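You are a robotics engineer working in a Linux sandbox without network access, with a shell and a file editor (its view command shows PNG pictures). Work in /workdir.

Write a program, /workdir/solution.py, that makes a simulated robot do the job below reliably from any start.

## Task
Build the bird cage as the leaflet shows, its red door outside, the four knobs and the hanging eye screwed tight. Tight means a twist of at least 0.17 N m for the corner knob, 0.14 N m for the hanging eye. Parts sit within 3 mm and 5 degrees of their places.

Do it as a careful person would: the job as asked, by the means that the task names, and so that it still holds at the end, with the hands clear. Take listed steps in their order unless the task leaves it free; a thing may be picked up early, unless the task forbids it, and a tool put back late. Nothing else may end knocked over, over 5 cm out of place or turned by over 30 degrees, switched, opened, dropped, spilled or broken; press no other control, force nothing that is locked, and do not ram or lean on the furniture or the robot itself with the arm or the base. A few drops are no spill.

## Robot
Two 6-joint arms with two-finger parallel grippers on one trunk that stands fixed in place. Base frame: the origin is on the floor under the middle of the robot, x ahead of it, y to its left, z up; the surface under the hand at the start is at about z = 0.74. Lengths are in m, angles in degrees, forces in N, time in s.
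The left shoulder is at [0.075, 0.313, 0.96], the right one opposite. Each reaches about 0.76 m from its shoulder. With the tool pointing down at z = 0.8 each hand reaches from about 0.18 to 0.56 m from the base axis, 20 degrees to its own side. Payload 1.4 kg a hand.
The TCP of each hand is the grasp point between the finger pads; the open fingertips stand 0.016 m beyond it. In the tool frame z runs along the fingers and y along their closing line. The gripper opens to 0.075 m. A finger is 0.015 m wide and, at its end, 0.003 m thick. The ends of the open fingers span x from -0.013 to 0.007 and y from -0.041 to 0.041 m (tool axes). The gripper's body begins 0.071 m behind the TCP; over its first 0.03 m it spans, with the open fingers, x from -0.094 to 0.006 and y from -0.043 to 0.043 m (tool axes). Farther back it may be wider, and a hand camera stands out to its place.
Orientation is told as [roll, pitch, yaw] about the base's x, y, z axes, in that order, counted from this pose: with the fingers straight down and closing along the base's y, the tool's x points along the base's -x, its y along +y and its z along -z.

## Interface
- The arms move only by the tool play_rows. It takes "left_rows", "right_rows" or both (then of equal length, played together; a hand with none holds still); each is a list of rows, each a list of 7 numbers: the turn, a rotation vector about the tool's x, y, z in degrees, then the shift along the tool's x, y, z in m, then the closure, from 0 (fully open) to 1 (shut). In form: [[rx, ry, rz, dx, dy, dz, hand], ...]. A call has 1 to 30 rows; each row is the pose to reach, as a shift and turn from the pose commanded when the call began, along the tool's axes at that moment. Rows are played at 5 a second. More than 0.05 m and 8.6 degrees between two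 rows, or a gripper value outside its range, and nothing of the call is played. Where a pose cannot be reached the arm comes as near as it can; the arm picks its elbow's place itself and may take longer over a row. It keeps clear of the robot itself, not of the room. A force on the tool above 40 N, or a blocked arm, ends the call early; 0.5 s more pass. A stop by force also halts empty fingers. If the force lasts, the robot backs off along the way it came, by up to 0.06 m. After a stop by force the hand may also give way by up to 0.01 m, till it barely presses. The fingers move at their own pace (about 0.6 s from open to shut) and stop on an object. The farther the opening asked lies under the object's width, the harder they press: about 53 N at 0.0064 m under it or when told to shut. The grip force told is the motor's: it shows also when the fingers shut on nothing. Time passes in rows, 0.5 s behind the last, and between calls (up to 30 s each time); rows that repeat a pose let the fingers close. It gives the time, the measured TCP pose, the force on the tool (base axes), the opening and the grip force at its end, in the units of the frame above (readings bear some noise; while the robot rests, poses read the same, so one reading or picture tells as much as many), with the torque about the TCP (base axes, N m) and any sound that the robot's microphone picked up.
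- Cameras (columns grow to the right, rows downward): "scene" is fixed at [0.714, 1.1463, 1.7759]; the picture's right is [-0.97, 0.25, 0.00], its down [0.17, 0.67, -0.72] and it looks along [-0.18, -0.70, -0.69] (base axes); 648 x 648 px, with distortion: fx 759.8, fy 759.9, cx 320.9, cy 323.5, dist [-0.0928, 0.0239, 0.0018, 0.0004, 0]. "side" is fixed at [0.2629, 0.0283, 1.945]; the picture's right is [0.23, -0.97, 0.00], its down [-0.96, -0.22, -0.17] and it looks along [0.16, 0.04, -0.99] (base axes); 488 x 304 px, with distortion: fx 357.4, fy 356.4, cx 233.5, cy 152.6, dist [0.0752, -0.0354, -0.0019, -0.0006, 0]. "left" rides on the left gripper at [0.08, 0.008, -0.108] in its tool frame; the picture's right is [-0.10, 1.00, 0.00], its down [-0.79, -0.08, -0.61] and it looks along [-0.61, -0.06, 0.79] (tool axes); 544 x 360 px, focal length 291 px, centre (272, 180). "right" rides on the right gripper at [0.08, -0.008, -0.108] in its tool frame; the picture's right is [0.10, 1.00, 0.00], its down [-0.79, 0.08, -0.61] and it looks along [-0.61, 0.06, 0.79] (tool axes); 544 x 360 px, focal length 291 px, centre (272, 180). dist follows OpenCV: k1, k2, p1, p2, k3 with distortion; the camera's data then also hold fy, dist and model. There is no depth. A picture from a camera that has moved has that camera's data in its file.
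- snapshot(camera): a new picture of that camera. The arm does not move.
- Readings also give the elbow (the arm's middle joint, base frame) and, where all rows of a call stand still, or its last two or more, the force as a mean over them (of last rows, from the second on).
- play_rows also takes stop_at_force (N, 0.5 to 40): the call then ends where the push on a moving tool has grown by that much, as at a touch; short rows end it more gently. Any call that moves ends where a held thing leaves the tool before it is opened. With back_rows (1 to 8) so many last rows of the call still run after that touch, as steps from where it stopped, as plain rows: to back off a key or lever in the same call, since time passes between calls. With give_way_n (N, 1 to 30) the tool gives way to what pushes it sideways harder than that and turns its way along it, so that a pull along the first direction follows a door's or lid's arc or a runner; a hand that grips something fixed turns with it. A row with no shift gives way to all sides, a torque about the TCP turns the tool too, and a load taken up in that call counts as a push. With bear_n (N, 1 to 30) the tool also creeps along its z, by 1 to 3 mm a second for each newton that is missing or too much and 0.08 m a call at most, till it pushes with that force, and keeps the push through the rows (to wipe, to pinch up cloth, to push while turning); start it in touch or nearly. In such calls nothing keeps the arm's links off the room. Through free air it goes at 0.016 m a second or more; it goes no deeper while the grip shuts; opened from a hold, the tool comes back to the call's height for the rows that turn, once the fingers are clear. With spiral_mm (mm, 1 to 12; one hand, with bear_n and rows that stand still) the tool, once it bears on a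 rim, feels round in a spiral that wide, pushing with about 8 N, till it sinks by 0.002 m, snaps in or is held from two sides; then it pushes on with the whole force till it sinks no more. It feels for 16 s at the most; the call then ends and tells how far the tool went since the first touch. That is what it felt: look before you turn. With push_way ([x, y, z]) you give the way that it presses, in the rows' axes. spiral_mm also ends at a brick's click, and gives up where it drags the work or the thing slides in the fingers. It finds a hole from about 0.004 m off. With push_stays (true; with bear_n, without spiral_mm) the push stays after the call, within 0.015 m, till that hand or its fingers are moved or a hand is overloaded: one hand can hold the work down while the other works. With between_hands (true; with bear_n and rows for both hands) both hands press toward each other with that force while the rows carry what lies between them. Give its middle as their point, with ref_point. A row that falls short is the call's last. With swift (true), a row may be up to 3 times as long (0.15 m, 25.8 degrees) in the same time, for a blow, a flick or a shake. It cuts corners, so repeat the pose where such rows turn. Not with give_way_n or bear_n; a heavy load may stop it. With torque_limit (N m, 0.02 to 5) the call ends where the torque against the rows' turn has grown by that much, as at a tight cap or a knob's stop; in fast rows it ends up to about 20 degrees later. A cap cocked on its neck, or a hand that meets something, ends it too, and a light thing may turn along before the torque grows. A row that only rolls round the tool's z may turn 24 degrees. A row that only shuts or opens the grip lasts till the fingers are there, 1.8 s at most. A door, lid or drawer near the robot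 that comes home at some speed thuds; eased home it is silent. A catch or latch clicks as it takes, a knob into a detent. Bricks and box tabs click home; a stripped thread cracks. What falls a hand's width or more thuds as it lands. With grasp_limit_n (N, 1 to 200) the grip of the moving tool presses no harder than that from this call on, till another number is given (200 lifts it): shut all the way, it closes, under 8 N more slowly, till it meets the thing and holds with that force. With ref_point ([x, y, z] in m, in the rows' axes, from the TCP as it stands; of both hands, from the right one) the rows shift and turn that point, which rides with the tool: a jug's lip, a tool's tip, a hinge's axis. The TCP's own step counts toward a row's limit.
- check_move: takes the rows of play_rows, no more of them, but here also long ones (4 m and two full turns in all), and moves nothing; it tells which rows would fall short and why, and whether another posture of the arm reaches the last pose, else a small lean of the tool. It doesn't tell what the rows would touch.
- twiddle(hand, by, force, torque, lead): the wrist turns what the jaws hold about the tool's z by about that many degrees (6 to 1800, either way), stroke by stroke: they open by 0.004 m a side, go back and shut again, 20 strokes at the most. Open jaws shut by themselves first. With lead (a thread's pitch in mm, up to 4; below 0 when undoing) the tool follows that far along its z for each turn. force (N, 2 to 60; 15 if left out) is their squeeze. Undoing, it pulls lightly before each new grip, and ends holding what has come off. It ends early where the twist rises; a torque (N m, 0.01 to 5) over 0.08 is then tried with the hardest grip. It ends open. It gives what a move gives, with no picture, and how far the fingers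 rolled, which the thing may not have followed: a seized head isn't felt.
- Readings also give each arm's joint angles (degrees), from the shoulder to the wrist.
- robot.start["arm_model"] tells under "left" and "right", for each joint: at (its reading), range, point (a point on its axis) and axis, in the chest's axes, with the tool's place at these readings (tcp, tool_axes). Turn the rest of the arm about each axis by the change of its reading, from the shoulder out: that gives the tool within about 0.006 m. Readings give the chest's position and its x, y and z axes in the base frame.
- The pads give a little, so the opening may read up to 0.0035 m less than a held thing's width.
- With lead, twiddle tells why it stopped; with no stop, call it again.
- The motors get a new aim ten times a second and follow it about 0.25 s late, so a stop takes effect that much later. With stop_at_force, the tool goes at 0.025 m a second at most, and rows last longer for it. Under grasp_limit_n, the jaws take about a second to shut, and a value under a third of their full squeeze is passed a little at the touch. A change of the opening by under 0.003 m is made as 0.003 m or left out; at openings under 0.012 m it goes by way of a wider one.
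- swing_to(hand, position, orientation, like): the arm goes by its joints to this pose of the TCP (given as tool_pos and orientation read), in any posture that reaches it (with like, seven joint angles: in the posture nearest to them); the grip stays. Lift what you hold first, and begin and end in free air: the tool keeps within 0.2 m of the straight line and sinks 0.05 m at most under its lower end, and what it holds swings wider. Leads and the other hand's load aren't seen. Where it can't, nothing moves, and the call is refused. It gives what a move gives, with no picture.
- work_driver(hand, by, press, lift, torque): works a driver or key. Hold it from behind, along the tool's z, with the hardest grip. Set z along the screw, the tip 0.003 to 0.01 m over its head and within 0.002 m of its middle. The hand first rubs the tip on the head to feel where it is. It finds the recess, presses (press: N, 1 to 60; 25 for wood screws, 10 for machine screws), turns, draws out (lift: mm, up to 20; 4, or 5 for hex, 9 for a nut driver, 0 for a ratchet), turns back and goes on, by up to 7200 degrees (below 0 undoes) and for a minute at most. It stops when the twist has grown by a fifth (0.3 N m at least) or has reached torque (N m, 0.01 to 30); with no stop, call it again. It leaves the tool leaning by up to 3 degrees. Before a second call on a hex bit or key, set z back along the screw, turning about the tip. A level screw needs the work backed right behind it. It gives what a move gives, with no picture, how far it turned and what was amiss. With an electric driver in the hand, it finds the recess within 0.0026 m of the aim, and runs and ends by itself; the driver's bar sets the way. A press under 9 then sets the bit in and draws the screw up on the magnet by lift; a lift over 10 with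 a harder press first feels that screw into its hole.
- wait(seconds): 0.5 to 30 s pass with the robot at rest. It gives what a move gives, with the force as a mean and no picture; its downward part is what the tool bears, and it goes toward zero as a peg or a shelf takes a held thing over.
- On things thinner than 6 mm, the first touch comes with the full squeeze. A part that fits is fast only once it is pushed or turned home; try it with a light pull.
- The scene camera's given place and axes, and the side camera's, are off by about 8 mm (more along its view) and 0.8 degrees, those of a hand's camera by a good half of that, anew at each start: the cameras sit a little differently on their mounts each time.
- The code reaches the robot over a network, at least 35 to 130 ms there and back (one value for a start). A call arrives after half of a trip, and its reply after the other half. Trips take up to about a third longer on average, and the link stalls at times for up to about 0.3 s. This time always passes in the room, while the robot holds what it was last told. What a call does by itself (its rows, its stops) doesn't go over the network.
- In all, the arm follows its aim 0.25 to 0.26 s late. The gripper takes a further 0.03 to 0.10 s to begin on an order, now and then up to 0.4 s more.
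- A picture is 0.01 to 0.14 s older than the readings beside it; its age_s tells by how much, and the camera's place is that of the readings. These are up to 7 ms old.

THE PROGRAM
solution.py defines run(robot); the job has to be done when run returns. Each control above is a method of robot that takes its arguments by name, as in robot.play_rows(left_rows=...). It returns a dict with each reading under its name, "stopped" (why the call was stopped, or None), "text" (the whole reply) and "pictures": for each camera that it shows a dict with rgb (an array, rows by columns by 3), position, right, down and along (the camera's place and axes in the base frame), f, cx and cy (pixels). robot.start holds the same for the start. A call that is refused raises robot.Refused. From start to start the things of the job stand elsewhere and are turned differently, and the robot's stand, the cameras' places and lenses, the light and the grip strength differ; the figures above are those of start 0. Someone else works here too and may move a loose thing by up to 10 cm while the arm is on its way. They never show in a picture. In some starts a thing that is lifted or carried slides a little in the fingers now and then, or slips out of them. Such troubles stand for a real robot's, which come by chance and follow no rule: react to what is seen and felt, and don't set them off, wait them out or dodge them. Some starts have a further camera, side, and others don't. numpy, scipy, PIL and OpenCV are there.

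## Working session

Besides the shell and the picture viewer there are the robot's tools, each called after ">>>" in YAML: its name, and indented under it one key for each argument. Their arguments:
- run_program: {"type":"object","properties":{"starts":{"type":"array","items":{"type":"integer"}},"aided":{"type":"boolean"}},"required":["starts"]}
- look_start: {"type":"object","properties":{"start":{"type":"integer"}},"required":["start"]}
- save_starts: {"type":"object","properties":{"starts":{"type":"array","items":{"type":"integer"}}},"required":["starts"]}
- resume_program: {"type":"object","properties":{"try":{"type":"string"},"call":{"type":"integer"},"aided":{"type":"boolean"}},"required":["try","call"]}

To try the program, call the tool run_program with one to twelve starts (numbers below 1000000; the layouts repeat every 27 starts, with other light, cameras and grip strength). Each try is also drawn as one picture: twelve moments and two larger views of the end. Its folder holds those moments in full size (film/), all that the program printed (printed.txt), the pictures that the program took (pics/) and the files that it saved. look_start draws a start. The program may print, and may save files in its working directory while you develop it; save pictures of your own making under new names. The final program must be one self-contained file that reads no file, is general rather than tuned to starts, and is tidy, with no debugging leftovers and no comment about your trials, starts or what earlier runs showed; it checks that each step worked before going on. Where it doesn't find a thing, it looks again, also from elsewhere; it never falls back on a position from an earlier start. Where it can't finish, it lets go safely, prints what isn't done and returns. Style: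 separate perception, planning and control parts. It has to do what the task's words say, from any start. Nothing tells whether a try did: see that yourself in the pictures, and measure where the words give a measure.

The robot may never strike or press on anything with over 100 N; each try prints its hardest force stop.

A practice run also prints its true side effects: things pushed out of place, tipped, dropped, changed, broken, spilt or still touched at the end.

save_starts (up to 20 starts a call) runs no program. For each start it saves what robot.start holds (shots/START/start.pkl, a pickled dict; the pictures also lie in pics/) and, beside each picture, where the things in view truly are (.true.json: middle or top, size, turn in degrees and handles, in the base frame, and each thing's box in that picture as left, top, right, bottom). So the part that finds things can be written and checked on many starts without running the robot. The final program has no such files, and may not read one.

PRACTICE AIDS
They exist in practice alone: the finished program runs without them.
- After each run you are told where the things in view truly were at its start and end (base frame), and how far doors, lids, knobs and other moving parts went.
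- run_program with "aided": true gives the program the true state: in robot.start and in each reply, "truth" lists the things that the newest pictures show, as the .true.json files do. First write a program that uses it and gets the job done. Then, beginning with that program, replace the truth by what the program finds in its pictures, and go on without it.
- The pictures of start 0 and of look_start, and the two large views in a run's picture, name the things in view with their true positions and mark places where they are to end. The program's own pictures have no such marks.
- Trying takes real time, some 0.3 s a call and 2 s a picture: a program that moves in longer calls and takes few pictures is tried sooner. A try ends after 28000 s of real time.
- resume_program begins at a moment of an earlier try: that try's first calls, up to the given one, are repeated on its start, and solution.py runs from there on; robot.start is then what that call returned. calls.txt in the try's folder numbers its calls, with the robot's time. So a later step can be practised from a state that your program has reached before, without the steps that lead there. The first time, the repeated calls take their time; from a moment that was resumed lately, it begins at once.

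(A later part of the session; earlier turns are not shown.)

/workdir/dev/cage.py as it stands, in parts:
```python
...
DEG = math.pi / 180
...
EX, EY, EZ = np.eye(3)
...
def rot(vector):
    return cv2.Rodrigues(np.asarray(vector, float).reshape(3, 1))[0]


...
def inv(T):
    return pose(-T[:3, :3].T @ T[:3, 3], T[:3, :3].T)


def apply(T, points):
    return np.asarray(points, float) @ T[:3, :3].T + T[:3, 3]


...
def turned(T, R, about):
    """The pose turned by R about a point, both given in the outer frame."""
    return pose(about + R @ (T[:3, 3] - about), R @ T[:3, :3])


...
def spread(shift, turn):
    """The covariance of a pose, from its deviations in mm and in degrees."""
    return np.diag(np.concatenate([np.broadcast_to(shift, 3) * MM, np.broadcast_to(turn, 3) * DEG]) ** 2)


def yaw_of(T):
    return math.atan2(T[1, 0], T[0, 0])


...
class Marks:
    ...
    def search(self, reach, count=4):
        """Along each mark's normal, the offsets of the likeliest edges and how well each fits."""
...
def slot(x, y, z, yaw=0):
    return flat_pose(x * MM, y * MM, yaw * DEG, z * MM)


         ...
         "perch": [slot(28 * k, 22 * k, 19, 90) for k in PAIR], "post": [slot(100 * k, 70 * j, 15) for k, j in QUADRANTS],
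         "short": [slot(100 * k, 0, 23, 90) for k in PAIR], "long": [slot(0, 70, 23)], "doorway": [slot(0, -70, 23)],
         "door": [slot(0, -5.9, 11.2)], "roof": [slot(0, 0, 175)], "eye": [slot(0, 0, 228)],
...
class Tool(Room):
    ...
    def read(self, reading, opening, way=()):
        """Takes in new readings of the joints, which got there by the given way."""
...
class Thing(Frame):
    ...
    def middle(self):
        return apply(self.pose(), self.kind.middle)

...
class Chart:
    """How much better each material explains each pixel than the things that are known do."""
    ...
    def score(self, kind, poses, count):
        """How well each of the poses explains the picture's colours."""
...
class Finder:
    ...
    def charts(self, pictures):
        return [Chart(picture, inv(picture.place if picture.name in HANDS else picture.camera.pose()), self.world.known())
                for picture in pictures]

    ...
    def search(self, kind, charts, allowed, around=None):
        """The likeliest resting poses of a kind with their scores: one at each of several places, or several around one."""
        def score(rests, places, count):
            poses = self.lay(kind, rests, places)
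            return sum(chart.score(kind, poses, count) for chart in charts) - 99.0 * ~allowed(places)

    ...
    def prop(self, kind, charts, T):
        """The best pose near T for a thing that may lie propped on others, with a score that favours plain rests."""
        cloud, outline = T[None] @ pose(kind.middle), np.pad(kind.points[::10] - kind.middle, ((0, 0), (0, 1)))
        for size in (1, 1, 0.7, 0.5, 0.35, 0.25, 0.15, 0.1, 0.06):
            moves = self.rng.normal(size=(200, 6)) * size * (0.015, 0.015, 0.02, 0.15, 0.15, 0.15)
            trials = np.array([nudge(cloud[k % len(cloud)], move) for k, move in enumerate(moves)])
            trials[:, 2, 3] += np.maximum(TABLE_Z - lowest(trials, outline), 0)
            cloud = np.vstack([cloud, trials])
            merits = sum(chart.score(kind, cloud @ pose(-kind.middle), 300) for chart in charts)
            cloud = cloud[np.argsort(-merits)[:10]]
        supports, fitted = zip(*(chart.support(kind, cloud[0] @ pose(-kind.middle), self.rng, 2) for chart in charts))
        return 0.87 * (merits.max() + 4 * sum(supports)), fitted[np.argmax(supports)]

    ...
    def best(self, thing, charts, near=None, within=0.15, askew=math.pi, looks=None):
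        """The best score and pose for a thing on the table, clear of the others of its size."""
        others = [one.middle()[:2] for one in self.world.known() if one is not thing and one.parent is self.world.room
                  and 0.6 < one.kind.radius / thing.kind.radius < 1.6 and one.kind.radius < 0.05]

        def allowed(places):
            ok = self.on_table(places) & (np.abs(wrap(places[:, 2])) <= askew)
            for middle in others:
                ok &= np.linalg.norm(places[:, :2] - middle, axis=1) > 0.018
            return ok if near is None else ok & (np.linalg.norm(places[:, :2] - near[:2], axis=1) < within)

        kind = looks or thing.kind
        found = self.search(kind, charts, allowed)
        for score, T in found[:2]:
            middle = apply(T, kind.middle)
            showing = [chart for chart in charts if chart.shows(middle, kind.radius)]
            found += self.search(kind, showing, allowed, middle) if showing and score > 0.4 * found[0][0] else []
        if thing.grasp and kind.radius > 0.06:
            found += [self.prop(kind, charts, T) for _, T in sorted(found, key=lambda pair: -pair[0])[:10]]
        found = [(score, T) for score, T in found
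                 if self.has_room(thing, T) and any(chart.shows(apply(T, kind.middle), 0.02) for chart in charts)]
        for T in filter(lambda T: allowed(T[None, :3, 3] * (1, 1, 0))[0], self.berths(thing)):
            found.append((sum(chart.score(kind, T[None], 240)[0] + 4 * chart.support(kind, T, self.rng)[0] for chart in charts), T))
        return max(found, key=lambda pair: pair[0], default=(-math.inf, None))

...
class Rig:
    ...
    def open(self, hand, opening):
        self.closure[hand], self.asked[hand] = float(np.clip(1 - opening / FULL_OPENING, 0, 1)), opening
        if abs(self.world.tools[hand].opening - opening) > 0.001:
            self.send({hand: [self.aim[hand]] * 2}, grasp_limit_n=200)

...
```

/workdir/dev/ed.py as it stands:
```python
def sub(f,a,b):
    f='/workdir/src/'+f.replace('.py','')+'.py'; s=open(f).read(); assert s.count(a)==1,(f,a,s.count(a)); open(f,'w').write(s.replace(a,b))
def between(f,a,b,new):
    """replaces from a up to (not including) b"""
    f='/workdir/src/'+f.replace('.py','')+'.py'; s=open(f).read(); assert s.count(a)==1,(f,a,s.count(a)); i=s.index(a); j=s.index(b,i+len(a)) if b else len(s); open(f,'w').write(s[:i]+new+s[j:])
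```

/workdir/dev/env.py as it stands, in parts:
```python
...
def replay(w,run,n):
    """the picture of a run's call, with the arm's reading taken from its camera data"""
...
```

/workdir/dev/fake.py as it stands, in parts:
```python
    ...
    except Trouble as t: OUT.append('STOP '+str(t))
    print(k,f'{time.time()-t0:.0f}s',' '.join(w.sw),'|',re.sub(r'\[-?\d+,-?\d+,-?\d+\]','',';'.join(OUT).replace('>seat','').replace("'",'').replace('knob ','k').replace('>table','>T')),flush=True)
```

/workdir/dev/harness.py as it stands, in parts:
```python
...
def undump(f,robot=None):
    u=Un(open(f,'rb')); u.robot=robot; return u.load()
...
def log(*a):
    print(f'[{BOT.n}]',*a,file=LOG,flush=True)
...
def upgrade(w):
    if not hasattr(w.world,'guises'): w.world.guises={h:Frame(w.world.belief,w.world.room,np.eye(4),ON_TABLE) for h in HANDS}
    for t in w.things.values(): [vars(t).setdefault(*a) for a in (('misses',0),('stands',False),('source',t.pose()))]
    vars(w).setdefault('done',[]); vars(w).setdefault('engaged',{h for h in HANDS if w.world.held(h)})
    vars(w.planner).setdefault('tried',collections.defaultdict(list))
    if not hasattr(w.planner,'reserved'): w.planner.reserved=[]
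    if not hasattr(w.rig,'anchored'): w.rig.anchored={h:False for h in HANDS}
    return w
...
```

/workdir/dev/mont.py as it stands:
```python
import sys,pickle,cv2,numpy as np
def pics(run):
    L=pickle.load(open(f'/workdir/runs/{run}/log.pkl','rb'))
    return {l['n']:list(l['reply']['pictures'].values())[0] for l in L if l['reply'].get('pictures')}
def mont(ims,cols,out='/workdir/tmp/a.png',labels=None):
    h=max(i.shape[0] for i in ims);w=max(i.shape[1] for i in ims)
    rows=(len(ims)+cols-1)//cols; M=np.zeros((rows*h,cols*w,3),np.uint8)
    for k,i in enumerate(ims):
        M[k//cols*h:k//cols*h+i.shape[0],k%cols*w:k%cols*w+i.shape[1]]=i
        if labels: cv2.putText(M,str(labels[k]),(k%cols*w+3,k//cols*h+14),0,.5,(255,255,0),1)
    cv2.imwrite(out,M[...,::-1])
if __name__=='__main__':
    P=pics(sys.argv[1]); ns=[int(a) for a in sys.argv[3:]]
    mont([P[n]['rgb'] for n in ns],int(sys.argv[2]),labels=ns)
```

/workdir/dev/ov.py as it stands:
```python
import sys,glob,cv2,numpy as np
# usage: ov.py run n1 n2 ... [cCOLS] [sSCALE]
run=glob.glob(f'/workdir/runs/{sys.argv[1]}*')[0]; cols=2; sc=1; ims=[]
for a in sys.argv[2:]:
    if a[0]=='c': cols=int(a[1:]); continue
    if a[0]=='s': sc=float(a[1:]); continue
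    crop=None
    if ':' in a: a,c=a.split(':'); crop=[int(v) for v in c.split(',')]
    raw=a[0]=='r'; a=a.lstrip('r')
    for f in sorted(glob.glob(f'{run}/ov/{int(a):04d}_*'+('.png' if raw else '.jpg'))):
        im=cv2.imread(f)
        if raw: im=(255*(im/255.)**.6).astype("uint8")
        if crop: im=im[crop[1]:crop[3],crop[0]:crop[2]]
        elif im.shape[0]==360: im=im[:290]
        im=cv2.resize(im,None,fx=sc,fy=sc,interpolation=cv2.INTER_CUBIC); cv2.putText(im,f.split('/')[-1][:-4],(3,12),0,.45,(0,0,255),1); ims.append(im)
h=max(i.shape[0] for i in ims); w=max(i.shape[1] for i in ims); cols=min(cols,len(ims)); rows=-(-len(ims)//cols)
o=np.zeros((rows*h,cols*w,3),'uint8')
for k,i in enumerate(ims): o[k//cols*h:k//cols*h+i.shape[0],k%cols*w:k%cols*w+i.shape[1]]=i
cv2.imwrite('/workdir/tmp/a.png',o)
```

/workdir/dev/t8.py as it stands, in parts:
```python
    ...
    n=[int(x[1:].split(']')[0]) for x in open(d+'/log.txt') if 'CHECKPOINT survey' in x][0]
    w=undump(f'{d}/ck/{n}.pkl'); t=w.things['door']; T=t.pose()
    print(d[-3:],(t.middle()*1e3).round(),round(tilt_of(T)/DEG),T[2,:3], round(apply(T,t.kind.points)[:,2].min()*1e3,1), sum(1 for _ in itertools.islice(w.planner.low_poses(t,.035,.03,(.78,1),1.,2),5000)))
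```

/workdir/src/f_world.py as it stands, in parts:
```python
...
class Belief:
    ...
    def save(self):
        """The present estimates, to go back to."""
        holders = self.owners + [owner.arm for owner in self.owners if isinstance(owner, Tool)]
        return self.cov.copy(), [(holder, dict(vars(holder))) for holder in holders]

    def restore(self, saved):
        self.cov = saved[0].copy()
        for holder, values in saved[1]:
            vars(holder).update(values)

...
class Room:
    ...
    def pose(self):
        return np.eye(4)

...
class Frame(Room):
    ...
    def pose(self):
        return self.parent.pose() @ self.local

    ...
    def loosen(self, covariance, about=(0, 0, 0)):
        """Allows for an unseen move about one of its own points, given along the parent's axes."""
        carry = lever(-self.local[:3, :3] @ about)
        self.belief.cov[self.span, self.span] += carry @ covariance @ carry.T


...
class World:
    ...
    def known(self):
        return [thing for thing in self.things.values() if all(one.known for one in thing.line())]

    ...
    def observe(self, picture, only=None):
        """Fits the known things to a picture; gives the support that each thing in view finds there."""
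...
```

```bash
cd /workdir/dev; cat > t2.py <<'E'
import re,glob,numpy as np
R=[]
for d in sorted(glob.glob('/workdir/runs/04[56]*')):
    L=open(d+'/log.txt').read().split('\n'); true=None; what=''; rec={}
    num=lambda l:[float(x) for x in re.findall(r'-?\d+\.\d',l.split(']',1)[1])][:6]
    for l in L:
        m=re.search(r'POSTS (\[.*\])',l)
        if m: true=eval(m.group(1))
        m=re.search(r'route (\w+)',l)
        if m: what=m.group(1); rec={'before':true}
        if what in('long','doorway'):
            if ' bottom ' in l: rec['b']=num(l)
            elif '  seen ' in l and 'b' in rec: rec['s']=num(l)
            elif '  left [' in l and 's' in rec:
                idx=(1,3) if what=='long' else (0,2); ends=lambda v:np.array([v[1]-93*np.radians(v[5]),v[1]+93*np.radians(v[5])]).round(1)
                if None in true: continue
                t=np.array([true[idx[0]],-true[idx[1]]]); t0=np.array([rec['before'][idx[0]],-rec['before'][idx[1]]])
                print(d[-3:],what[:4],t0,t,'kin',ends(rec['b']),'seen',ends(rec['s']),'left',ends(num(l)),'x',rec['b'][0],rec['s'][0])
                R+=list(zip(t,ends(rec['b']),ends(rec['s']),ends(num(l)))); rec={}
R=np.array(R); print(np.corrcoef(R.T)[0].round(2),R.mean(0).round(2),R.std(0).round(2))
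E
python t2.py
```

```text
216 long [ 3 -1] [0 0] kin [0.6 1.6] seen [0.7 1.3] left [0.9 0.9] x 0.1 0.8
216 door [0 2] [0 1] kin [-0.1  0.3] seen [-3.5 -0.3] left [-1.5 -0.5] x -0.2 -1.7
217 long [ 0 -3] [-1 -1] kin [-0.8  0.2] seen [0.2 0.6] left [0.7 0.3] x 0.4 0.7
217 door [-1  2] [-1 -1] kin [ 0.1 -0.5] seen [-0.7 -1.7] left [-0.7 -1.1] x 1.2 0.9
218 long [1 2] [-2  1] kin [0.3 0.7] seen [0.4 0.8] left [0.7 0.7] x 0.6 0.9
218 door [-1 -1] [-1 -1] kin [ 0.7 -0.5] seen [-0.3 -0.3] left [ 0.2 -0.2] x -1.0 -1.2
219 long [0 2] [0 1] kin [-0.2  0.4] seen [0.6 0.6] left [1.2 0.6] x -0.3 0.5
219 door [ 0 -1] [ 0 -2] kin [1.3 0.7] seen [-0.3 -1.5] left [ 0.3 -0.9] x -0.2 -0.5
222 long [ 2 -1] [ 0 -1] kin [-0.2  1. ] seen [0.3 1.3] left [-0.3  0.7] x 0.7 0.8
222 door [0 2] [ 0 -5] kin [1.7 0.5] seen [ 1.  -0.6] left [ 0.8 -0.4] x -0.1 -0.3
224 long [3 0] [0 0] kin [-0.1  0.3] seen [1.6 1.6] left [0.  0.4] x 0.9 0.6
224 door [-1  0] [ 0 -3] kin [ 0.2 -0.8] seen [ 0.4 -1.2] left [ 0.5 -1.1] x -1.1 -0.8
227 long [3 0] [-1  0] kin [0.1 0.7] seen [0.5 1.5] left [0.5 0.9] x 0.7 0.4
228 long [-1 -1] [0 1] kin [-0.3  0.3] seen [0.4 0.4] left [ 1.  -0.2] x 0.8 0.7
228 door [-1  1] [-6 -3] kin [-0.  -0.4] seen [-0.8 -1.8] left [-0.6 -1.2] x -0.8 -0.3
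230 long [ 3 -1] [1 3] kin [0.7 1.3] seen [0.5 0.9] left [0.8 1.4] x 0.3 0.6
230 door [0 1] [0 0] kin [-1.  -0.4] seen [-0.6 -0.6] left [-0.8  0.2] x -0.6 1.6
232 long [ 1 -2] [-1 -1] kin [0.8 1.4] seen [0.2 0.8] left [0.5 0.5] x -0.1 0.9
232 door [-2  2] [-1 -1] kin [ 0.9 -0.1] seen [-0.  -0.4] left [-0.  -0.4] x -1.1 -1.8
243 long [ 1 -1] [-2 -2] kin [-0.5 -0.1] seen [-0.2  0.2] left [0. 0.] x -0.2 0.5
243 door [0 2] [-1  2] kin [-0.1  0.5] seen [0.1 0.5] left [-0.1  0.3] x -0.5 -0.7
254 long [1 0] [0 1] kin [1.5 1.5] seen [1.1 1.7] left [1.2 1.2] x 1.1 1.1
254 door [ 0 -1] [ 0 -2] kin [-0.2 -0.2] seen [-0.6 -1. ] left [-0.6 -0.6] x -0.1 -0.3
256 long [ 0 -1] [0 1] kin [0.7 1.3] seen [1.3 0.9] left [1.4 0.8] x 0.1 0.7
256 door [-1  2] [-1  1] kin [0.9 0.9] seen [-0.4 -0.4] left [-0.4 -0.4] x -0.2 -0.2
260 long [ 2 -1] [-2  0] kin [0.6 0.6] seen [0.1 0.5] left [0.  0.4] x 0.3 1.4
260 door [1 0] [ 1 -4] kin [ 0.6 -0.4] seen [-1.3 -0.3] left [ 0.  -0.6] x -1.1 -1.6
261 long [-1  1] [-2  0] kin [-0.8 -0.8] seen [-0.4 -1.6] left [ 0.  -0.6] x -0.3 -0.7
261 door [0 0] [-1 -5] kin [1.5 0.9] seen [ 0.5 -0.7] left [ 0.7 -0.5] x -1.3 -1.2
262 long [3 2] [-1 -1] kin [1. 2.] seen [0.4 0.4] left [-0.3 -0.7] x 0.1 0.3
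262 door [-1  0] [-2 -1] kin [0.5 0.5] seen [-0.6 -1.8] left [-0.1 -1.1] x 0.3 0.5
263 long [ 2 -1] [ 0 -4] kin [-0.4 -0. ] seen [ 0.3 -0.3] left [ 0.9 -0.3] x -0.3 -0.3
263 door [0 1] [-1 -3] kin [-0.8 -0.8] seen [-0.4 -0.8] left [-0.3 -0.3] x -0.6 -2.3
264 long [3 1] [2 1] kin [0.2 0.8] seen [1.3 0.7] left [ 0.6 -0. ] x -0.3 0.2
264 door [0 0] [ 0 -1] kin [1.5 0.9] seen [0. 0.] left [-0.8  0.2] x -1.0 -0.9
265 long [0 0] [-1  0] kin [-1.1 -0.5] seen [-0.2 -0.2] left [0.  0.4] x -0.1 0.3
265 door [-1 -1] [-2 -1] kin [-0.5 -0.1] seen [-0.6 -0.6] left [-0.9 -0.5] x -0.3 -0.2
266 long [2 0] [ 0 -1] kin [-0.4 -0. ] seen [-0.5  0.5] left [-0.9 -0.3] x -0.1 0.1
266 door [-1 -2] [-1 -2] kin [-0.2  0.8] seen [-0.1  0.3] left [-0.5 -0.1] x -0.7 -1.4
269 long [ 1 -1] [0 1] kin [1.2 1.6] seen [1.4 0.8] left [1.5 0.5] x 0.9 0.6
269 door [0 3] [-2 -2] kin [-0.4 -0.4] seen [-0.4 -1. ] left [-0.3 -0.7] x -0.4 -2.0
[1.   0.28 0.41 0.45] [-0.77  0.31  0.01  0.04] [1.55 0.74 0.91 0.69]
```

```bash
cd /workdir; awk -F'[][]' '$2>=631 && $2<=682' runs/046_start260/log.txt | cut -c1-190; cd dev; python ov.py 046_start260 s0.8 c3 640 645 648 650 664 678 >/dev/null; grep -E "^#(63[1-9]|64[0-9]|65[0-5]) " ../runs/046_start260/trace.txt | cut -c1-60 | tr '\n' ';'
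```

```text
[631]   judge [array([0.9 , 0.38])]
[631]   left [-0.4 -0.3 -0.1 | -0.0 0.2 -0.2] ERR [0.  1.8 0.6] tilt e0.2 t0 yaw e-0.2 t0 true [ -0.2 -76.2  98. ]
[631] CHECKPOINT doorway 1447s 1430r 184c 324M 225m
[631] route door 7.5 l[0,0,56]p52>air r[0,-14,59]p0>seat
[635]    retry 1 door 0.26 0.33
[635]    score door 5.3 [338. 382. 760.] 90
[635]    retry 1 door 0.26 0.34
[637]    retry 1 door 0.21 0.3
[637]    score door 4.9 [338. 382. 760.] 90
[637]    retry 1 door 0.21 0.32
[639] at [0.3 -0.4 0.6 | 0.1 -0.3 -0.0] -1.2
[641]    retry 1 door 0.26 0.43
[641]     left 0.43 ERR [-1.4  3.9 17.8] tilt e77.3 t77 yaw e10.4 t10 true [-345.1 -183.3   67. ]
[641] hold [2.7 0.5 -0.2 | 4.5 6.7 -0.1]
[644]     left 0.49 ERR [ -3.4 -13.1  11.2] tilt e90.1 t91 yaw e-11.5 t-13 true [-77.2 128.9 257. ]
[644] hold [-0.1 0.0 0.1 | 0.5 0.1 0.1]
[652] at [0.5 0.8 -0.1 | -0.1 -0.1 -0.1] -14.0
[653] TROUBLE the right hand missed the door 
[658] route door 8.6 l[0,0,56]p38>air r[0,-14,59]p0>seat
[660]     left 0.47 ERR [-5.1 -9.4 15.2] tilt e70.3 t70 yaw e16.0 t16 true [-87.6 -34.4 368. ]
[660] hold [-0.0 0.1 0.1 | 0.2 0.1 -0.0]
[666] at [-0.4 -0.0 -0.3 | -0.2 0.1 0.1] -14.0
[667] TROUBLE the right hand missed the door 
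[671] route door 8.2 l[0,0,56]p54>air r[0,-14,59]p0>seat
[673]     left 0.46 ERR [ -9.3 -12.4  10.8] tilt e60.4 t60 yaw e21.4 t21 true [-84.3 119.  341. ]
[673] hold [-1.0 -0.2 3.1 | -0.0 3.6 0.2]
[679] at [0.3 0.4 -1.1 | -0.4 0.3 0.1] -14.0
[680] TROUBLE the right hand missed the door 
#631 snapshot {'camera': 'right'};#632 play_rows {'grasp_limit_n': 200, 'left_rows': 2};#633 play_rows {'left_rows': 30};#634 play_rows {'left_rows': 16};#635 snapshot {'camera': 'left'};#636 play_rows {'left_rows': 6};#637 snapshot {'camera': 'left'};#638 play_rows {'left_rows': 6};#639 play_rows {'grasp_limit_n': 35, 'left_rows': 3};#640 play_rows {'left_rows': 10};#641 snapshot {'camera': 'left'};#642 play_rows {'left_rows': 30};#643 play_rows {'left_rows': 2};#644 snapshot {'camera': 'left'};#645 play_rows {'grasp_limit_n': 200, 'right_rows': 2};#646 play_rows {'right_rows': 30};#647 play_rows {'right_rows': 1};#648 snapshot {'camera': 'right'};#649 play_rows {'right_rows': 6};#650 snapshot {'camera': 'right'};#651 play_rows {'right_rows': 5};#652 play_rows {'grasp_limit_n': 200, 'right_rows': 3};#653 play_rows {'grasp_limit_n': 200, 'right_rows': 2};#654 play_rows {'right_rows': 7};#655 play_rows {'right_rows': 30};
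```

```bash
cd /workdir/dev; python ov.py 046_start260 s1 c3 637 641 644 648 650 678
```

```text
(no output)
```

View /workdir/tmp/a.png

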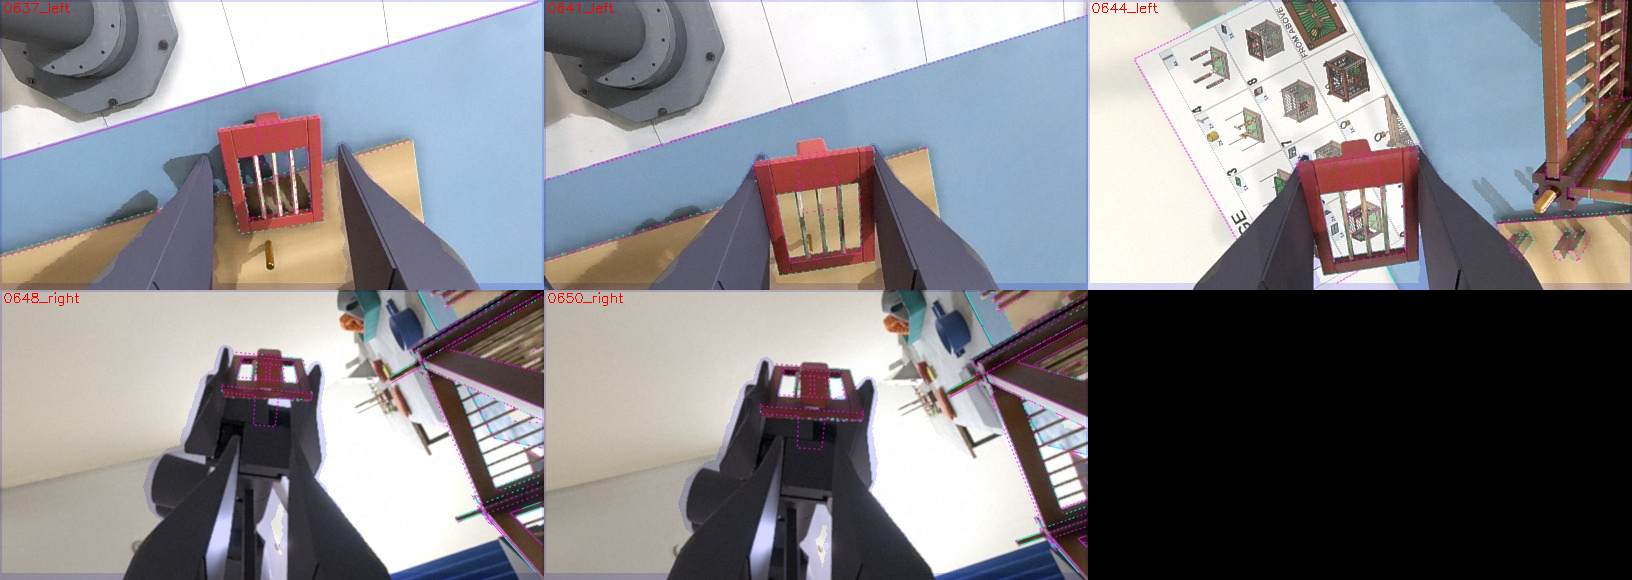

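```bash
cd /workdir/dev; grep -n "def grip" -A22 ../src/f_world.py; grep -n "def reset" -B2 -A28 ../src/f_world.py; cat > t2.py <<'E'
from env import *
import re
cage.log=lambda *a:None; cage.mm=mm; cage.show=show; cage.tru=lambda *a:''
for f in sorted(glob.glob('/workdir/runs/04[3-6]*/ck/T*.pkl')):
    d=f.split('/ck/')[0]; run=d.split('/')[-1]; n=int(f.split('/T')[-1][:-4]); L=open(d+'/log.txt').read()
    if not re.search(rf'\[({n}|{n+1})\] TROUBLE.*door\b',L): continue
    w=upgrade(undump(f)); k=w.things['door']
    if not isinstance(k.parent,Tool) or k.grasp.width==.014: continue
    hand=k.parent.hand
    calls=[int(x[1:].split()[0]) for x in open(d+'/trace.txt') if x[0]=='#' and ' snapshot ' in x and hand in x]
    p=replay(w,run,max(c for c in calls if c<=n)); saved=w.world.belief.save(); out=[]
    for ax in (0*EX,EX,EY,EZ):
        w.world.belief.restore(saved); F=turned(np.eye(4),rot(math.pi*ax),np.array((0,0,.033)))
        k.local=k.local@F; k.loosen(spread(1,2),(0,0,.033))
        s=w.world.observe(p,[k]).get(k,-1); k.known=False; c=Chart(p,inv(p.place),w.world.known()).score(k.kind,k.pose()[None],600)[0]; k.known=True
        out.append(f'{s:.2f}/{c:.2f}')
    print(run,n,(k.grasp.centre*1000).round(),out)
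E
python t2.py
```

```text
408:    def grip(self, thing, hold):
409-        """Notes that a hand has shut on a thing, which the pads have then squared and centred."""
410-        tool, grasp = self.tools[hold.hand], hold.grasp
411-        if not isinstance(thing.parent, Tool):
412-            thing.source = thing.pose()
413-        thing.attach(tool)
414-        thing.grasp = grasp
415-        tool.strain(0.2 * DEG)
416-        thing.loosen(spread((0.7, 2, 0.7), (3, 1.5, 3)), grasp.centre)
417-        guise, axes = self.guises[hold.hand], twice(thing.local[:3, :3].T @ self.cameras[hold.hand].local[:3, :3])
418-        guise.reset(thing, np.eye(4), 0)
419-        guise.loosen(axes @ spread((0.15, 0.2, 1.5), (0.8, 0.8, 0.15)) @ axes.T, grasp.centre)
420-        if grasp.flat is None:
421-            thing.loosen(spread(2, (4, 4, 12)), grasp.centre)
422-            return
423-        centre, across = apply(thing.local, grasp.centre), thing.local[:3, :3] @ grasp.across
424-        if abs(across[1]) < math.cos(12 * DEG):
425-            thing.local = turned(thing.local, align(across, math.copysign(1, across[1]) * EY), centre)
426-            thing.loosen(spread((2.5, 10, 2.5), (3, 6, 3)), grasp.centre)
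427-            across = EY
428-        slopes = np.zeros((3, STATE_SIZE))
429-        slopes[:, thing.span] = np.vstack([lever(centre - thing.local[:3, 3])[1], lever(across)[[0, 2]] * (0, 0, 0, 1, 1, 1)])
430-        sharpness = np.diag(np.array([0.4 * MM, *[(1 if grasp.flat else 3) * DEG] * 2]) ** -2)
82-        self.local = nudge(self.local, change)
83-
84:    def reset(self, parent, local, covariance):
85-        self.parent, self.local = parent, local
86-        self.belief.renew(self.span, np.zeros((6, STATE_SIZE)), covariance)
87-
88-    def attach(self, parent):
89-        self.local, slopes = self.seen_from(parent)
90-        self.parent = parent
91-        self.belief.renew(self.span, slopes, 0)
92-
93-    def loosen(self, covariance, about=(0, 0, 0)):
94-        """Allows for an unseen move about one of its own points, given along the parent's axes."""
95-        carry = lever(-self.local[:3, :3] @ about)
96-        self.belief.cov[self.span, self.span] += carry @ covariance @ carry.T
97-
98-
99-class Tool(Room):
100-    """An arm's true tool frame: its joints are off by offsets, drift, sag and backlash, its foot by a pose."""
101-
102-    DRIFT = np.array([0.05, 0.04, 0.04, 0.05, 0.06, 0.06]) * DEG
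103-
104-    def __init__(self, belief, hand):
105-        self.belief, self.arm, self.hand = belief, Kinematics(hand), hand
106-        self.arm.foot = nudge(self.arm.foot, np.array([0, 0, 0, 0.1, -0.9, 0]) * DEG)
107-        self.errors = np.array([np.zeros(6), np.zeros(6), (0, 0.05, 0.1, 0.35, 1.7, 0), (-0.15, -0.02, 0, 0, -0.05, -0.02)]) * DEG
108-        sizes = np.concatenate([np.array([0.7, 0.7, 0.7, 3.5, 1.5, 2.7]) * DEG, self.DRIFT,
109-                                np.array([0, 0.04, 0.1, 0.3, 0.5, 0.3, 0.05, 0.02, 0.02, 0.02, 0.04, 0.03]) * DEG,
110-                                np.full(3, 0.006), np.array([0.3, 0.5, 0.05]) * DEG])
111-        root = np.diag(sizes)
112-        working = self.arm.inverse(pose((0.4, 0.25 * self.arm.side, 0.85), TOOL_DOWN))
044_start112 592 [-20.   0.  58.] ['0.49/1.20', '0.33/-1.00', '0.31/-0.40', '0.49/0.75']
044_start115 644 [-22.   0.  58.] ['0.45/0.48', '0.51/-1.00', '0.49/-0.31', '0.51/0.78']
044_start121 143 [ 2. -1. 21.] ['0.40/1.33', '0.26/0.32', '0.24/0.30', '0.33/0.84']
044_start123 681 [25.  0. 52.] ['0.66/0.43', '0.73/0.10', '-1.00/0.10', '0.28/-0.58']
044_start132 667 [23.  0. 57.] ['0.49/1.07', '0.41/0.10', '0.45/-0.80', '0.50/0.39']
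044_start133 613 [23.  0. 53.] ['0.69/1.80', '0.51/0.85', '0.54/0.73', '0.33/-0.47']
044_start150 619 [25.  0. 51.] ['0.71/0.37', '-1.00/0.04', '-1.00/0.04', '0.15/-1.19']
045_start216 614 [23.  0. 53.] ['0.43/0.56', '0.62/-0.14', '0.41/-1.49', '0.57/0.50']
045_start229 124 [ 1.  1. 15.] ['0.36/1.03', '0.22/-0.03', '0.20/0.16', '0.32/0.53']
046_start243 632 [23.  0. 53.] ['0.47/0.78', '0.40/0.09', '0.29/-2.07', '0.44/0.14']
046_start256 153 [ 3.  2. 17.] ['0.24/-0.12', '0.17/-0.73', '0.14/-0.52', '0.21/-0.44']
046_start260 653 [ 0.  0. 56.] ['0.47/0.17', '0.39/0.09', '0.42/0.09', '0.54/0.14']
046_start260 667 [ 0.  0. 56.] ['0.43/1.07', '0.32/0.27', '0.34/0.34', '0.46/1.58']
046_start260 680 [ 0.  0. 56.] ['0.44/0.02', '0.36/0.05', '0.38/-0.01', '0.53/0.04']
046_start260 693 [ 0.  0. 56.] ['0.47/0.00', '0.34/0.00', '0.39/0.00', '0.51/0.00']
046_start260 735 [ 0.  0. 56.] ['0.55/2.95', '0.44/1.62', '0.52/2.46', '0.62/3.47']
046_start260 749 [ 0.  0. 56.] ['0.55/2.52', '0.42/1.62', '0.46/1.99', '0.58/2.90']
046_start260 763 [ 0.  0. 56.] ['0.56/2.54', '0.41/1.49', '0.44/1.99', '0.60/2.89']
046_start260 777 [ 0.  0. 56.] ['0.55/2.59', '0.44/1.52', '0.46/1.98', '0.59/2.85']
046_start260 791 [ 0.  0. 56.] ['0.54/2.49', '0.42/1.48', '0.47/2.00', '0.58/2.84']
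046_start260 804 [ 0.  0. 56.] ['0.53/2.75', '0.42/1.59', '0.47/2.18', '0.56/3.01']
046_start269 633 [-22.   0.  60.] ['0.63/1.16', '0.64/0.47', '0.45/0.01', '0.62/1.13']
```

```bash
cd /workdir/dev; cat > e.py <<'E'
from ed import *
sub('g_find','''        if thing.grasp and kind.radius > 0.06:''','''        if thing.grasp and kind.radius > 0.06 or thing.name == "door":''')
sub('g_find','''* size * (0.015, 0.015, 0.02, 0.15, 0.15, 0.15)''','''* size * np.repeat((kind.radius / 8, 0.15), 3)''')
sub('e_kit','"doorway": [slot(0, -70, 23)]','"doorway": [slot(0, -69.5, 23)]')
E
python e.py; cat > t2.py <<'E'
from env import *
import re
cage.log=lambda *a:None; cage.mm=mm; cage.show=show; cage.tru=lambda *a:''
D=lambda s,T,kind:f'{s:5.1f} {(apply(T,kind.middle)*1000).round()} yaw{yaw_of(T)/DEG:5.0f} up{T[2,:3].round(2)}'
for d in sorted(glob.glob('/workdir/runs/046*'))[int(sys.argv[1])::2]:
    run=d.split('/')[-1]; L=open(d+'/log.txt').read()
    m=list(re.finditer(r'\[(\d+)\] CHECKPOINT doorway',L))
    if len(m)<2: continue
    n=int(m[-1].group(1)); w=upgrade(undump(f'{d}/ck/{n}.pkl')); k=w.things['door']; near=k.middle(); print(run,'was',D(0,k.pose(),k.kind))
    calls=[(int(x[1:].split()[0])) for x in open(d+'/trace.txt') if x[0]=='#' and ' snapshot ' in x]
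    for c in [c for c in calls if c>n][:2]:
        p=replay(w,run,c); p.supports=w.world.observe(p); s0=p.supports.get(k,-1); saved=w.world.belief.save(); k.known=False; ch=w.finder.charts([p]); out=[]
        for name in ('x','door'):
            k.name=name; t0=time.time(); s,T=w.finder.best(k,ch,near=near,within=.11); out.append(D(s,T,k.kind)+f' {time.time()-t0:.0f}s' if T is not None else 'none')
        k.known=True; print('  ',c,round(s0,2),' || '.join(out))
E
sed -i 's/k.name=name;/k.name="door "+name if name=="x" else name;/' t2.py; python t2.py 0 > /tmp/o0 & python t2.py 1 > /tmp/o1; wait; cat /tmp/o0 /tmp/o1
```

```text
046_start243 was   0.0 [568. 565. 753.] yaw  143 up[0.   0.93 0.36]
   623 0.41   3.7 [568. 564. 752.] yaw  143 up[0.   0.93 0.36] 0s ||   3.7 [568. 564. 752.] yaw  143 up[0.   0.93 0.36] 1s
   626 0.31   4.6 [570. 565. 752.] yaw  143 up[0.   0.93 0.36] 1s ||   4.6 [577. 567. 752.] yaw  141 up[0.   0.93 0.36] 2s
046_start254 was   0.0 [426. 609. 745.] yaw -149 up[0.   0.93 0.36]
   722 0.53   7.5 [426. 609. 744.] yaw -150 up[0.   0.93 0.36] 1s ||   7.5 [426. 609. 744.] yaw -150 up[0.   0.93 0.36] 2s
   724 0.47   6.7 [426. 609. 744.] yaw -150 up[0.   0.93 0.36] 1s ||   6.7 [426. 609. 744.] yaw -150 up[0.   0.93 0.36] 2s
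046_start260 was   0.0 [337. 382. 762.] yaw   80 up[ 0.1  -0.99  0.11]
   635 0.19   4.3 [337. 382. 762.] yaw   80 up[ 0.1  -0.99  0.1 ] 0s ||   4.6 [334. 384. 749.] yaw  -98 up[-0.04  0.98  0.21] 1s
   637 0.15   3.4 [337. 382. 762.] yaw   80 up[ 0.1  -0.99  0.1 ] 1s ||   3.7 [334. 383. 748.] yaw  -98 up[-0.02  0.98  0.2 ] 1s
046_start262 was   0.0 [539. 529. 745.] yaw -147 up[0.   0.93 0.36]
   672 0.61   6.3 [539. 529. 744.] yaw -147 up[0.   0.93 0.36] 0s ||   6.3 [539. 529. 744.] yaw -147 up[0.   0.93 0.36] 1s
   676 0.46   4.4 [542. 529. 744.] yaw -149 up[0.   0.93 0.36] 1s ||   4.4 [542. 530. 744.] yaw -149 up[0.   0.93 0.36] 2s
046_start264 was   0.0 [655. 449. 749.] yaw  -28 up[0.01 0.87 0.49]
   639 0.48   5.2 [655. 449. 749.] yaw  -28 up[0.01 0.87 0.49] 1s ||   5.2 [655. 449. 749.] yaw  -28 up[0.01 0.87 0.49] 1s
   640 0.48   5.1 [655. 449. 749.] yaw  -28 up[0.01 0.87 0.49] 1s ||   5.1 [655. 449. 749.] yaw  -28 up[0.01 0.87 0.49] 1s
046_start266 was   0.0 [396. 433. 750.] yaw  112 up[0.   0.87 0.49]
   677 0.35   5.6 [396. 433. 750.] yaw  112 up[0.   0.87 0.49] 0s ||   5.6 [396. 433. 750.] yaw  112 up[0.   0.87 0.49] 2s
   679 0.31   4.6 [396. 433. 750.] yaw  112 up[0.   0.87 0.49] 1s ||   4.6 [396. 433. 750.] yaw  112 up[0.   0.87 0.49] 2s
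046_start256 was   0.0 [462. 607. 744.] yaw   60 up[0.   0.93 0.36]
   789 0.46   6.8 [461. 607. 744.] yaw   61 up[0.   0.93 0.36] 1s ||   6.9 [461. 607. 744.] yaw   60 up[0.   0.93 0.36] 2s
   791 0.46   6.6 [461. 607. 744.] yaw   61 up[0.   0.93 0.36] 1s ||   6.7 [461. 607. 744.] yaw   59 up[0.   0.93 0.36] 2s
046_start261 was   0.0 [658. 465. 748.] yaw  -16 up[-0.04  0.87  0.49]
   652 0.25   5.1 [655. 465. 744.] yaw  -22 up[0.   0.93 0.36] 0s ||   5.1 [655. 465. 744.] yaw  -22 up[0.   0.93 0.36] 1s
   653 0.28   5.1 [655. 465. 744.] yaw  -22 up[0.   0.93 0.36] 1s ||   5.1 [655. 465. 744.] yaw  -22 up[0.   0.93 0.36] 1s
046_start263 was   0.0 [484. 578. 745.] yaw -169 up[0.01 0.93 0.36]
   661 0.53   6.4 [484. 577. 744.] yaw -170 up[0.   0.93 0.36] 1s ||   6.4 [484. 577. 744.] yaw -170 up[0.   0.93 0.36] 2s
   663 0.51   6.6 [484. 578. 744.] yaw -170 up[0.   0.93 0.36] 1s ||   6.5 [484. 577. 745.] yaw -169 up[0.01 0.93 0.36] 2s
046_start265 was   0.0 [439. 500. 745.] yaw  124 up[0.   0.93 0.36]
   662 0.48   7.0 [439. 500. 744.] yaw  124 up[0.   0.93 0.36] 1s ||   7.0 [439. 500. 744.] yaw  124 up[0.   0.93 0.36] 2s
   664 0.48   6.3 [440. 500. 744.] yaw  124 up[0.   0.93 0.36] 1s ||   6.5 [440. 500. 744.] yaw  124 up[0.   0.93 0.36] 1s
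046_start269 was   0.0 [592. 644. 744.] yaw   21 up[0.01 0.93 0.36]
   623 0.47   4.7 [586. 646. 753.] yaw   16 up[-0.72  0.7   0.  ] 0s ||   4.8 [586. 646. 753.] yaw   16 up[-0.72  0.7   0.  ] 1s
   627 0.41   5.5 [593. 644. 744.] yaw   22 up[0.   0.93 0.36] 0s ||   5.5 [593. 644. 744.] yaw   22 up[0.   0.93 0.36] 1s
```

```bash
cd /workdir; awk -F'[][]' '$2>=240 && $2<=326' runs/046_start252/log.txt | grep -vE "ERR|retry|hold \[|views|doubt|POSTS" | cut -c1-190; grep -B12 -A12 "out of reach" runs/046_start252/trace.txt | grep -E "^#|out of reach|(left|right)_(joint|tool_pos|elbow)" | cut -c1-330 | head -50
```

```text
[241]   seen [1.9 -2.1 15.2 | -0.0 -1.2 -0.2]
[242] down [-0.2 0.0 2.1 | 0.0 0.1 0.1]
[244]   seen [0.2 -0.3 2.6 | -0.5 -0.7 0.4]
[245] bottom [-1.3 0.7 0.9 | 0.3 0.1 -0.1] [1.5, 0.1, 3.1]
[247]   seen [-0.9 0.4 1.5 | 0.0 -0.1 0.1]
[251]   judge [array([1.23, 0.53])]
[251] CHECKPOINT cup 1 675s 975r 179c 371M 254m
[251] route cup 2 1.3 r[0,0,21]p0>seat
[259] at [-0.2 0.5 0.3 | -0.1 -0.1 -0.2] -0.9
[264] CHECKPOINT over 711s 1003r 183c 371M 254m
[266] top [1.3 -1.0 39.7 | -0.7 -1.2 -1.1] [-0.04  0.39 -0.35  0.06 -0.05 -0.  ]
[267] hover [-0.5 0.1 15.5 | 0.1 -0.1 0.0]
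[269] NOTE left hand out of reach, approached as far as the arm can row 20 (row 20: the arm would meet the other arm; short by 0.005 m and 6.0 degrees)
[270] TROUBLE the left arm was stopped: it would meet the robot 
[273] route cup 2 4.0 r[0,0,21]p1>seat
[275] CHECKPOINT over 742s 1029r 187c 371M 254m
[278] top [1.0 -2.1 35.0 | -0.0 -0.9 0.1] [-0.08 -0.21 -0.04  0.01  0.02 -0.  ]
[279] hover [-0.0 0.8 18.0 | 0.3 0.1 0.2]
[284] NOTE left hand out of reach, approached as far as the arm can row 20 (row 20: the arm would meet the other arm; short by 0.004 m and 4.0 degrees)
[285] TROUBLE the left arm was stopped: it would meet the robot 
[288] route cup 2 3.9 r[0,0,21]p0>seat
[290] CHECKPOINT over 783s 1065r 193c 371M 254m
[293] top [-0.1 -1.1 37.5 | -0.4 -0.2 -0.2] [-0.07 -0.05  0.07 -0.19 -0.05 -0.13]
[294] hover [0.3 0.3 17.4 | 0.1 0.3 -0.2]
[296] NOTE left hand out of reach, approached as far as the arm can row 16 (row 16: the arm would meet the other arm; short by 0.013 m and 7.0 degrees)
[297] TROUBLE the left arm was stopped: it would meet the robot 
[301] route cup 2 4.0 r[0,0,21]p1>seat
[303] CHECKPOINT over 820s 1092r 196c 371M 254m
[306] top [0.2 -1.2 38.4 | -0.3 -0.2 -0.1] [-0.01  0.04  0.04 -0.18 -0.04  0.02]
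[307] hover [-0.5 0.4 17.7 | -0.0 0.2 0.0]
[313] NOTE left hand out of reach, approached as far as the arm can row 13 (row 13: the arm would meet the other arm; short by 0.007 m and 5.0 degrees)
[314] TROUBLE the left arm was stopped: it would meet the robot 
[315] NOTE left hand out of reach, approached as far as the arm can row 2 (row 2: the arm would meet the other arm; short by 0.017 m and 3.0 degrees)
[318] route cup 2 4.2 r[0,0,21]p1>seat
[319] NOTE left hand out of reach, approached as far as the arm can row 2 (row 2: the arm would meet the other arm; short by 0.012 m and 2.0 degrees)
[320] TROUBLE the left arm was stopped: it would meet the robot 
[321] NOTE left hand out of reach, approached as far as the arm can row 3 (row 3: the arm would meet the other arm; short by 0.007 m and 0.0 degrees)
[324] route cup 2 4.2 r[0,0,21]p1>seat
[325] NOTE left hand out of reach, approached as far as the arm can row 1 (row 1: the arm would meet the other arm; short by 0.006 m and 1.0 degrees)
[326] TROUBLE the left arm was stopped: it would meet the robot 
left_joint angles: [-36.2, -22.9, 0.0, 98.5, 71.5, 55.9, -45.8]
left_elbow: [-0.0069, 0.2511, 1.203]
right_tool_pos: [0.2944, -0.043, 0.8168]
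right_joint angles: [52.7, 9.4, 0.0, 151.6, -29.0, 102.9, 9.0]
right_elbow: [0.0981, -0.25, 1.2201]
right hand out of reach, approached as far as the arm can: row 25 (row 25: the arm would meet the robot's body; short by 0.008 m and 0.0 degrees)
#53 swing_to {'hand': 'right', 'position': [0.2944, -0.04299999999999993, 0.8168], 'orientation': [-2.8000000000000007, -49.20000000000002, 39.19999999999999]}
left_tool_pos: [0.2922, 0.3869, 1.1131]
left_joint angles: [-36.2, -22.9, 0.0, 98.5, 71.5, 55.9, -45.8]
left_joint angles: [-36.2, -22.9, 0.0, 98.5, 71.5, 55.9, -45.8]
left_elbow: [-0.0069, 0.2511, 1.203]
right_tool_pos: [0.2951, -0.0428, 0.8167]
right_joint angles: [52.5, 9.5, 0.0, 151.6, -29.0, 102.7, 8.7]
right_elbow: [0.0989, -0.2501, 1.22]
right hand out of reach, approached as far as the arm can: row 24 (row 24: the arm would meet the robot's body; short by 0.003 m and 0.0 degrees)
#58 swing_to {'hand': 'right', 'position': [0.29510000000000003, -0.042799999999999984, 0.8167000000000001], 'orientation': [-2.899999999999985, -49.10000000000003, 39.39999999999999]}
left_tool_pos: [0.2922, 0.3868, 1.1132]
left_joint angles: [-36.2, -22.9, 0.0, 98.5, 71.5, 55.9, -45.8]
#269 play_rows {'left_rows': 30}
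left_tool_pos: [0.2601, 0.0155, 0.9833]
left_joint angles: [63.8, 9.2, 0.0, 95.3, 58.8, 102.1, -26.0]
left_elbow: [0.0879, 0.2439, 1.2209]
left hand out of reach, approached as far as the arm can: row 20 (row 20: the arm would meet the other arm; short by 0.005 m and 6.0 degrees)
right_tool_pos: [0.3395, -0.0369, 0.8074]
right_joint angles: [37.3, 32.3, 0.0, 103.6, 40.4, 91.2, 78.8]
right_elbow: [0.188, -0.2019, 1.1829]
#270 swing_to {'hand': 'left', 'position': [0.2601, 0.015500000000000017, 0.9833000000000003], 'orientation': [18.100000000000005, -9.799999999999988, -89.60000000000001]}
#284 play_rows {'left_rows': 30}
left_tool_pos: [0.2883, -0.0039, 1.0394]
left_joint angles: [68.4, 3.1, 0.0, 97.8, 49.9, 114.0, -54.2]
left_elbow: [0.0729, 0.2681, 1.2239]
left hand out of reach, approached as far as the arm can: row 20 (row 20: the arm would meet the other arm; short by 0.004 m and 4.0 degrees)
right_tool_pos: [0.3398, -0.038, 0.8103]
right_joint angles: [37.0, 31.5, 0.0, 104.3, 39.8, 90.7, 78.4]
right_elbow: [0.186, -0.2049, 1.185]
#285 swing_to {'hand': 'left', 'position': [0.2883, -0.0038999999999999747, 1.0394], 'orientation': [37.10000000000002, 0.2000000000000003, -116.2]}
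#296 play_rows {'left_rows': 30}
left_tool_pos: [0.1726, -0.048, 1.0305]
left_joint angles: [74.8, 4.2, 0.0, 90.8, 56.6, 99.7, 14.4]
left_elbow: [0.0701, 0.262, 1.223]
left hand out of reach, approached as far as the arm can: row 16 (row 16: the arm would meet the other arm; short by 0.013 m and 7.0 degrees)
right_tool_pos: [0.3393, -0.0376, 0.8101]
right_joint angles: [37.0, 31.2, 0.0, 105.0, 39.1, 90.6, 78.7]
right_elbow: [0.185, -0.2061, 1.186]
#297 swing_to {'hand': 'left', 'position': [0.17259999999999995, -0.047999999999999925, 1.0305], 'orientation': [1.6999999999999993, -29.79999999999999, -58.400000000000006]}
#312 snapshot {'camera': 'right'}
#313 play_rows {'left_rows': 30}
left_tool_pos: [0.2616, -0.0321, 0.9888]
left_joint angles: [77.6, 17.9, 0.0, 93.2, 60.1, 123.0, -73.1]
left_elbow: [0.0821, 0.2011, 1.211]
```

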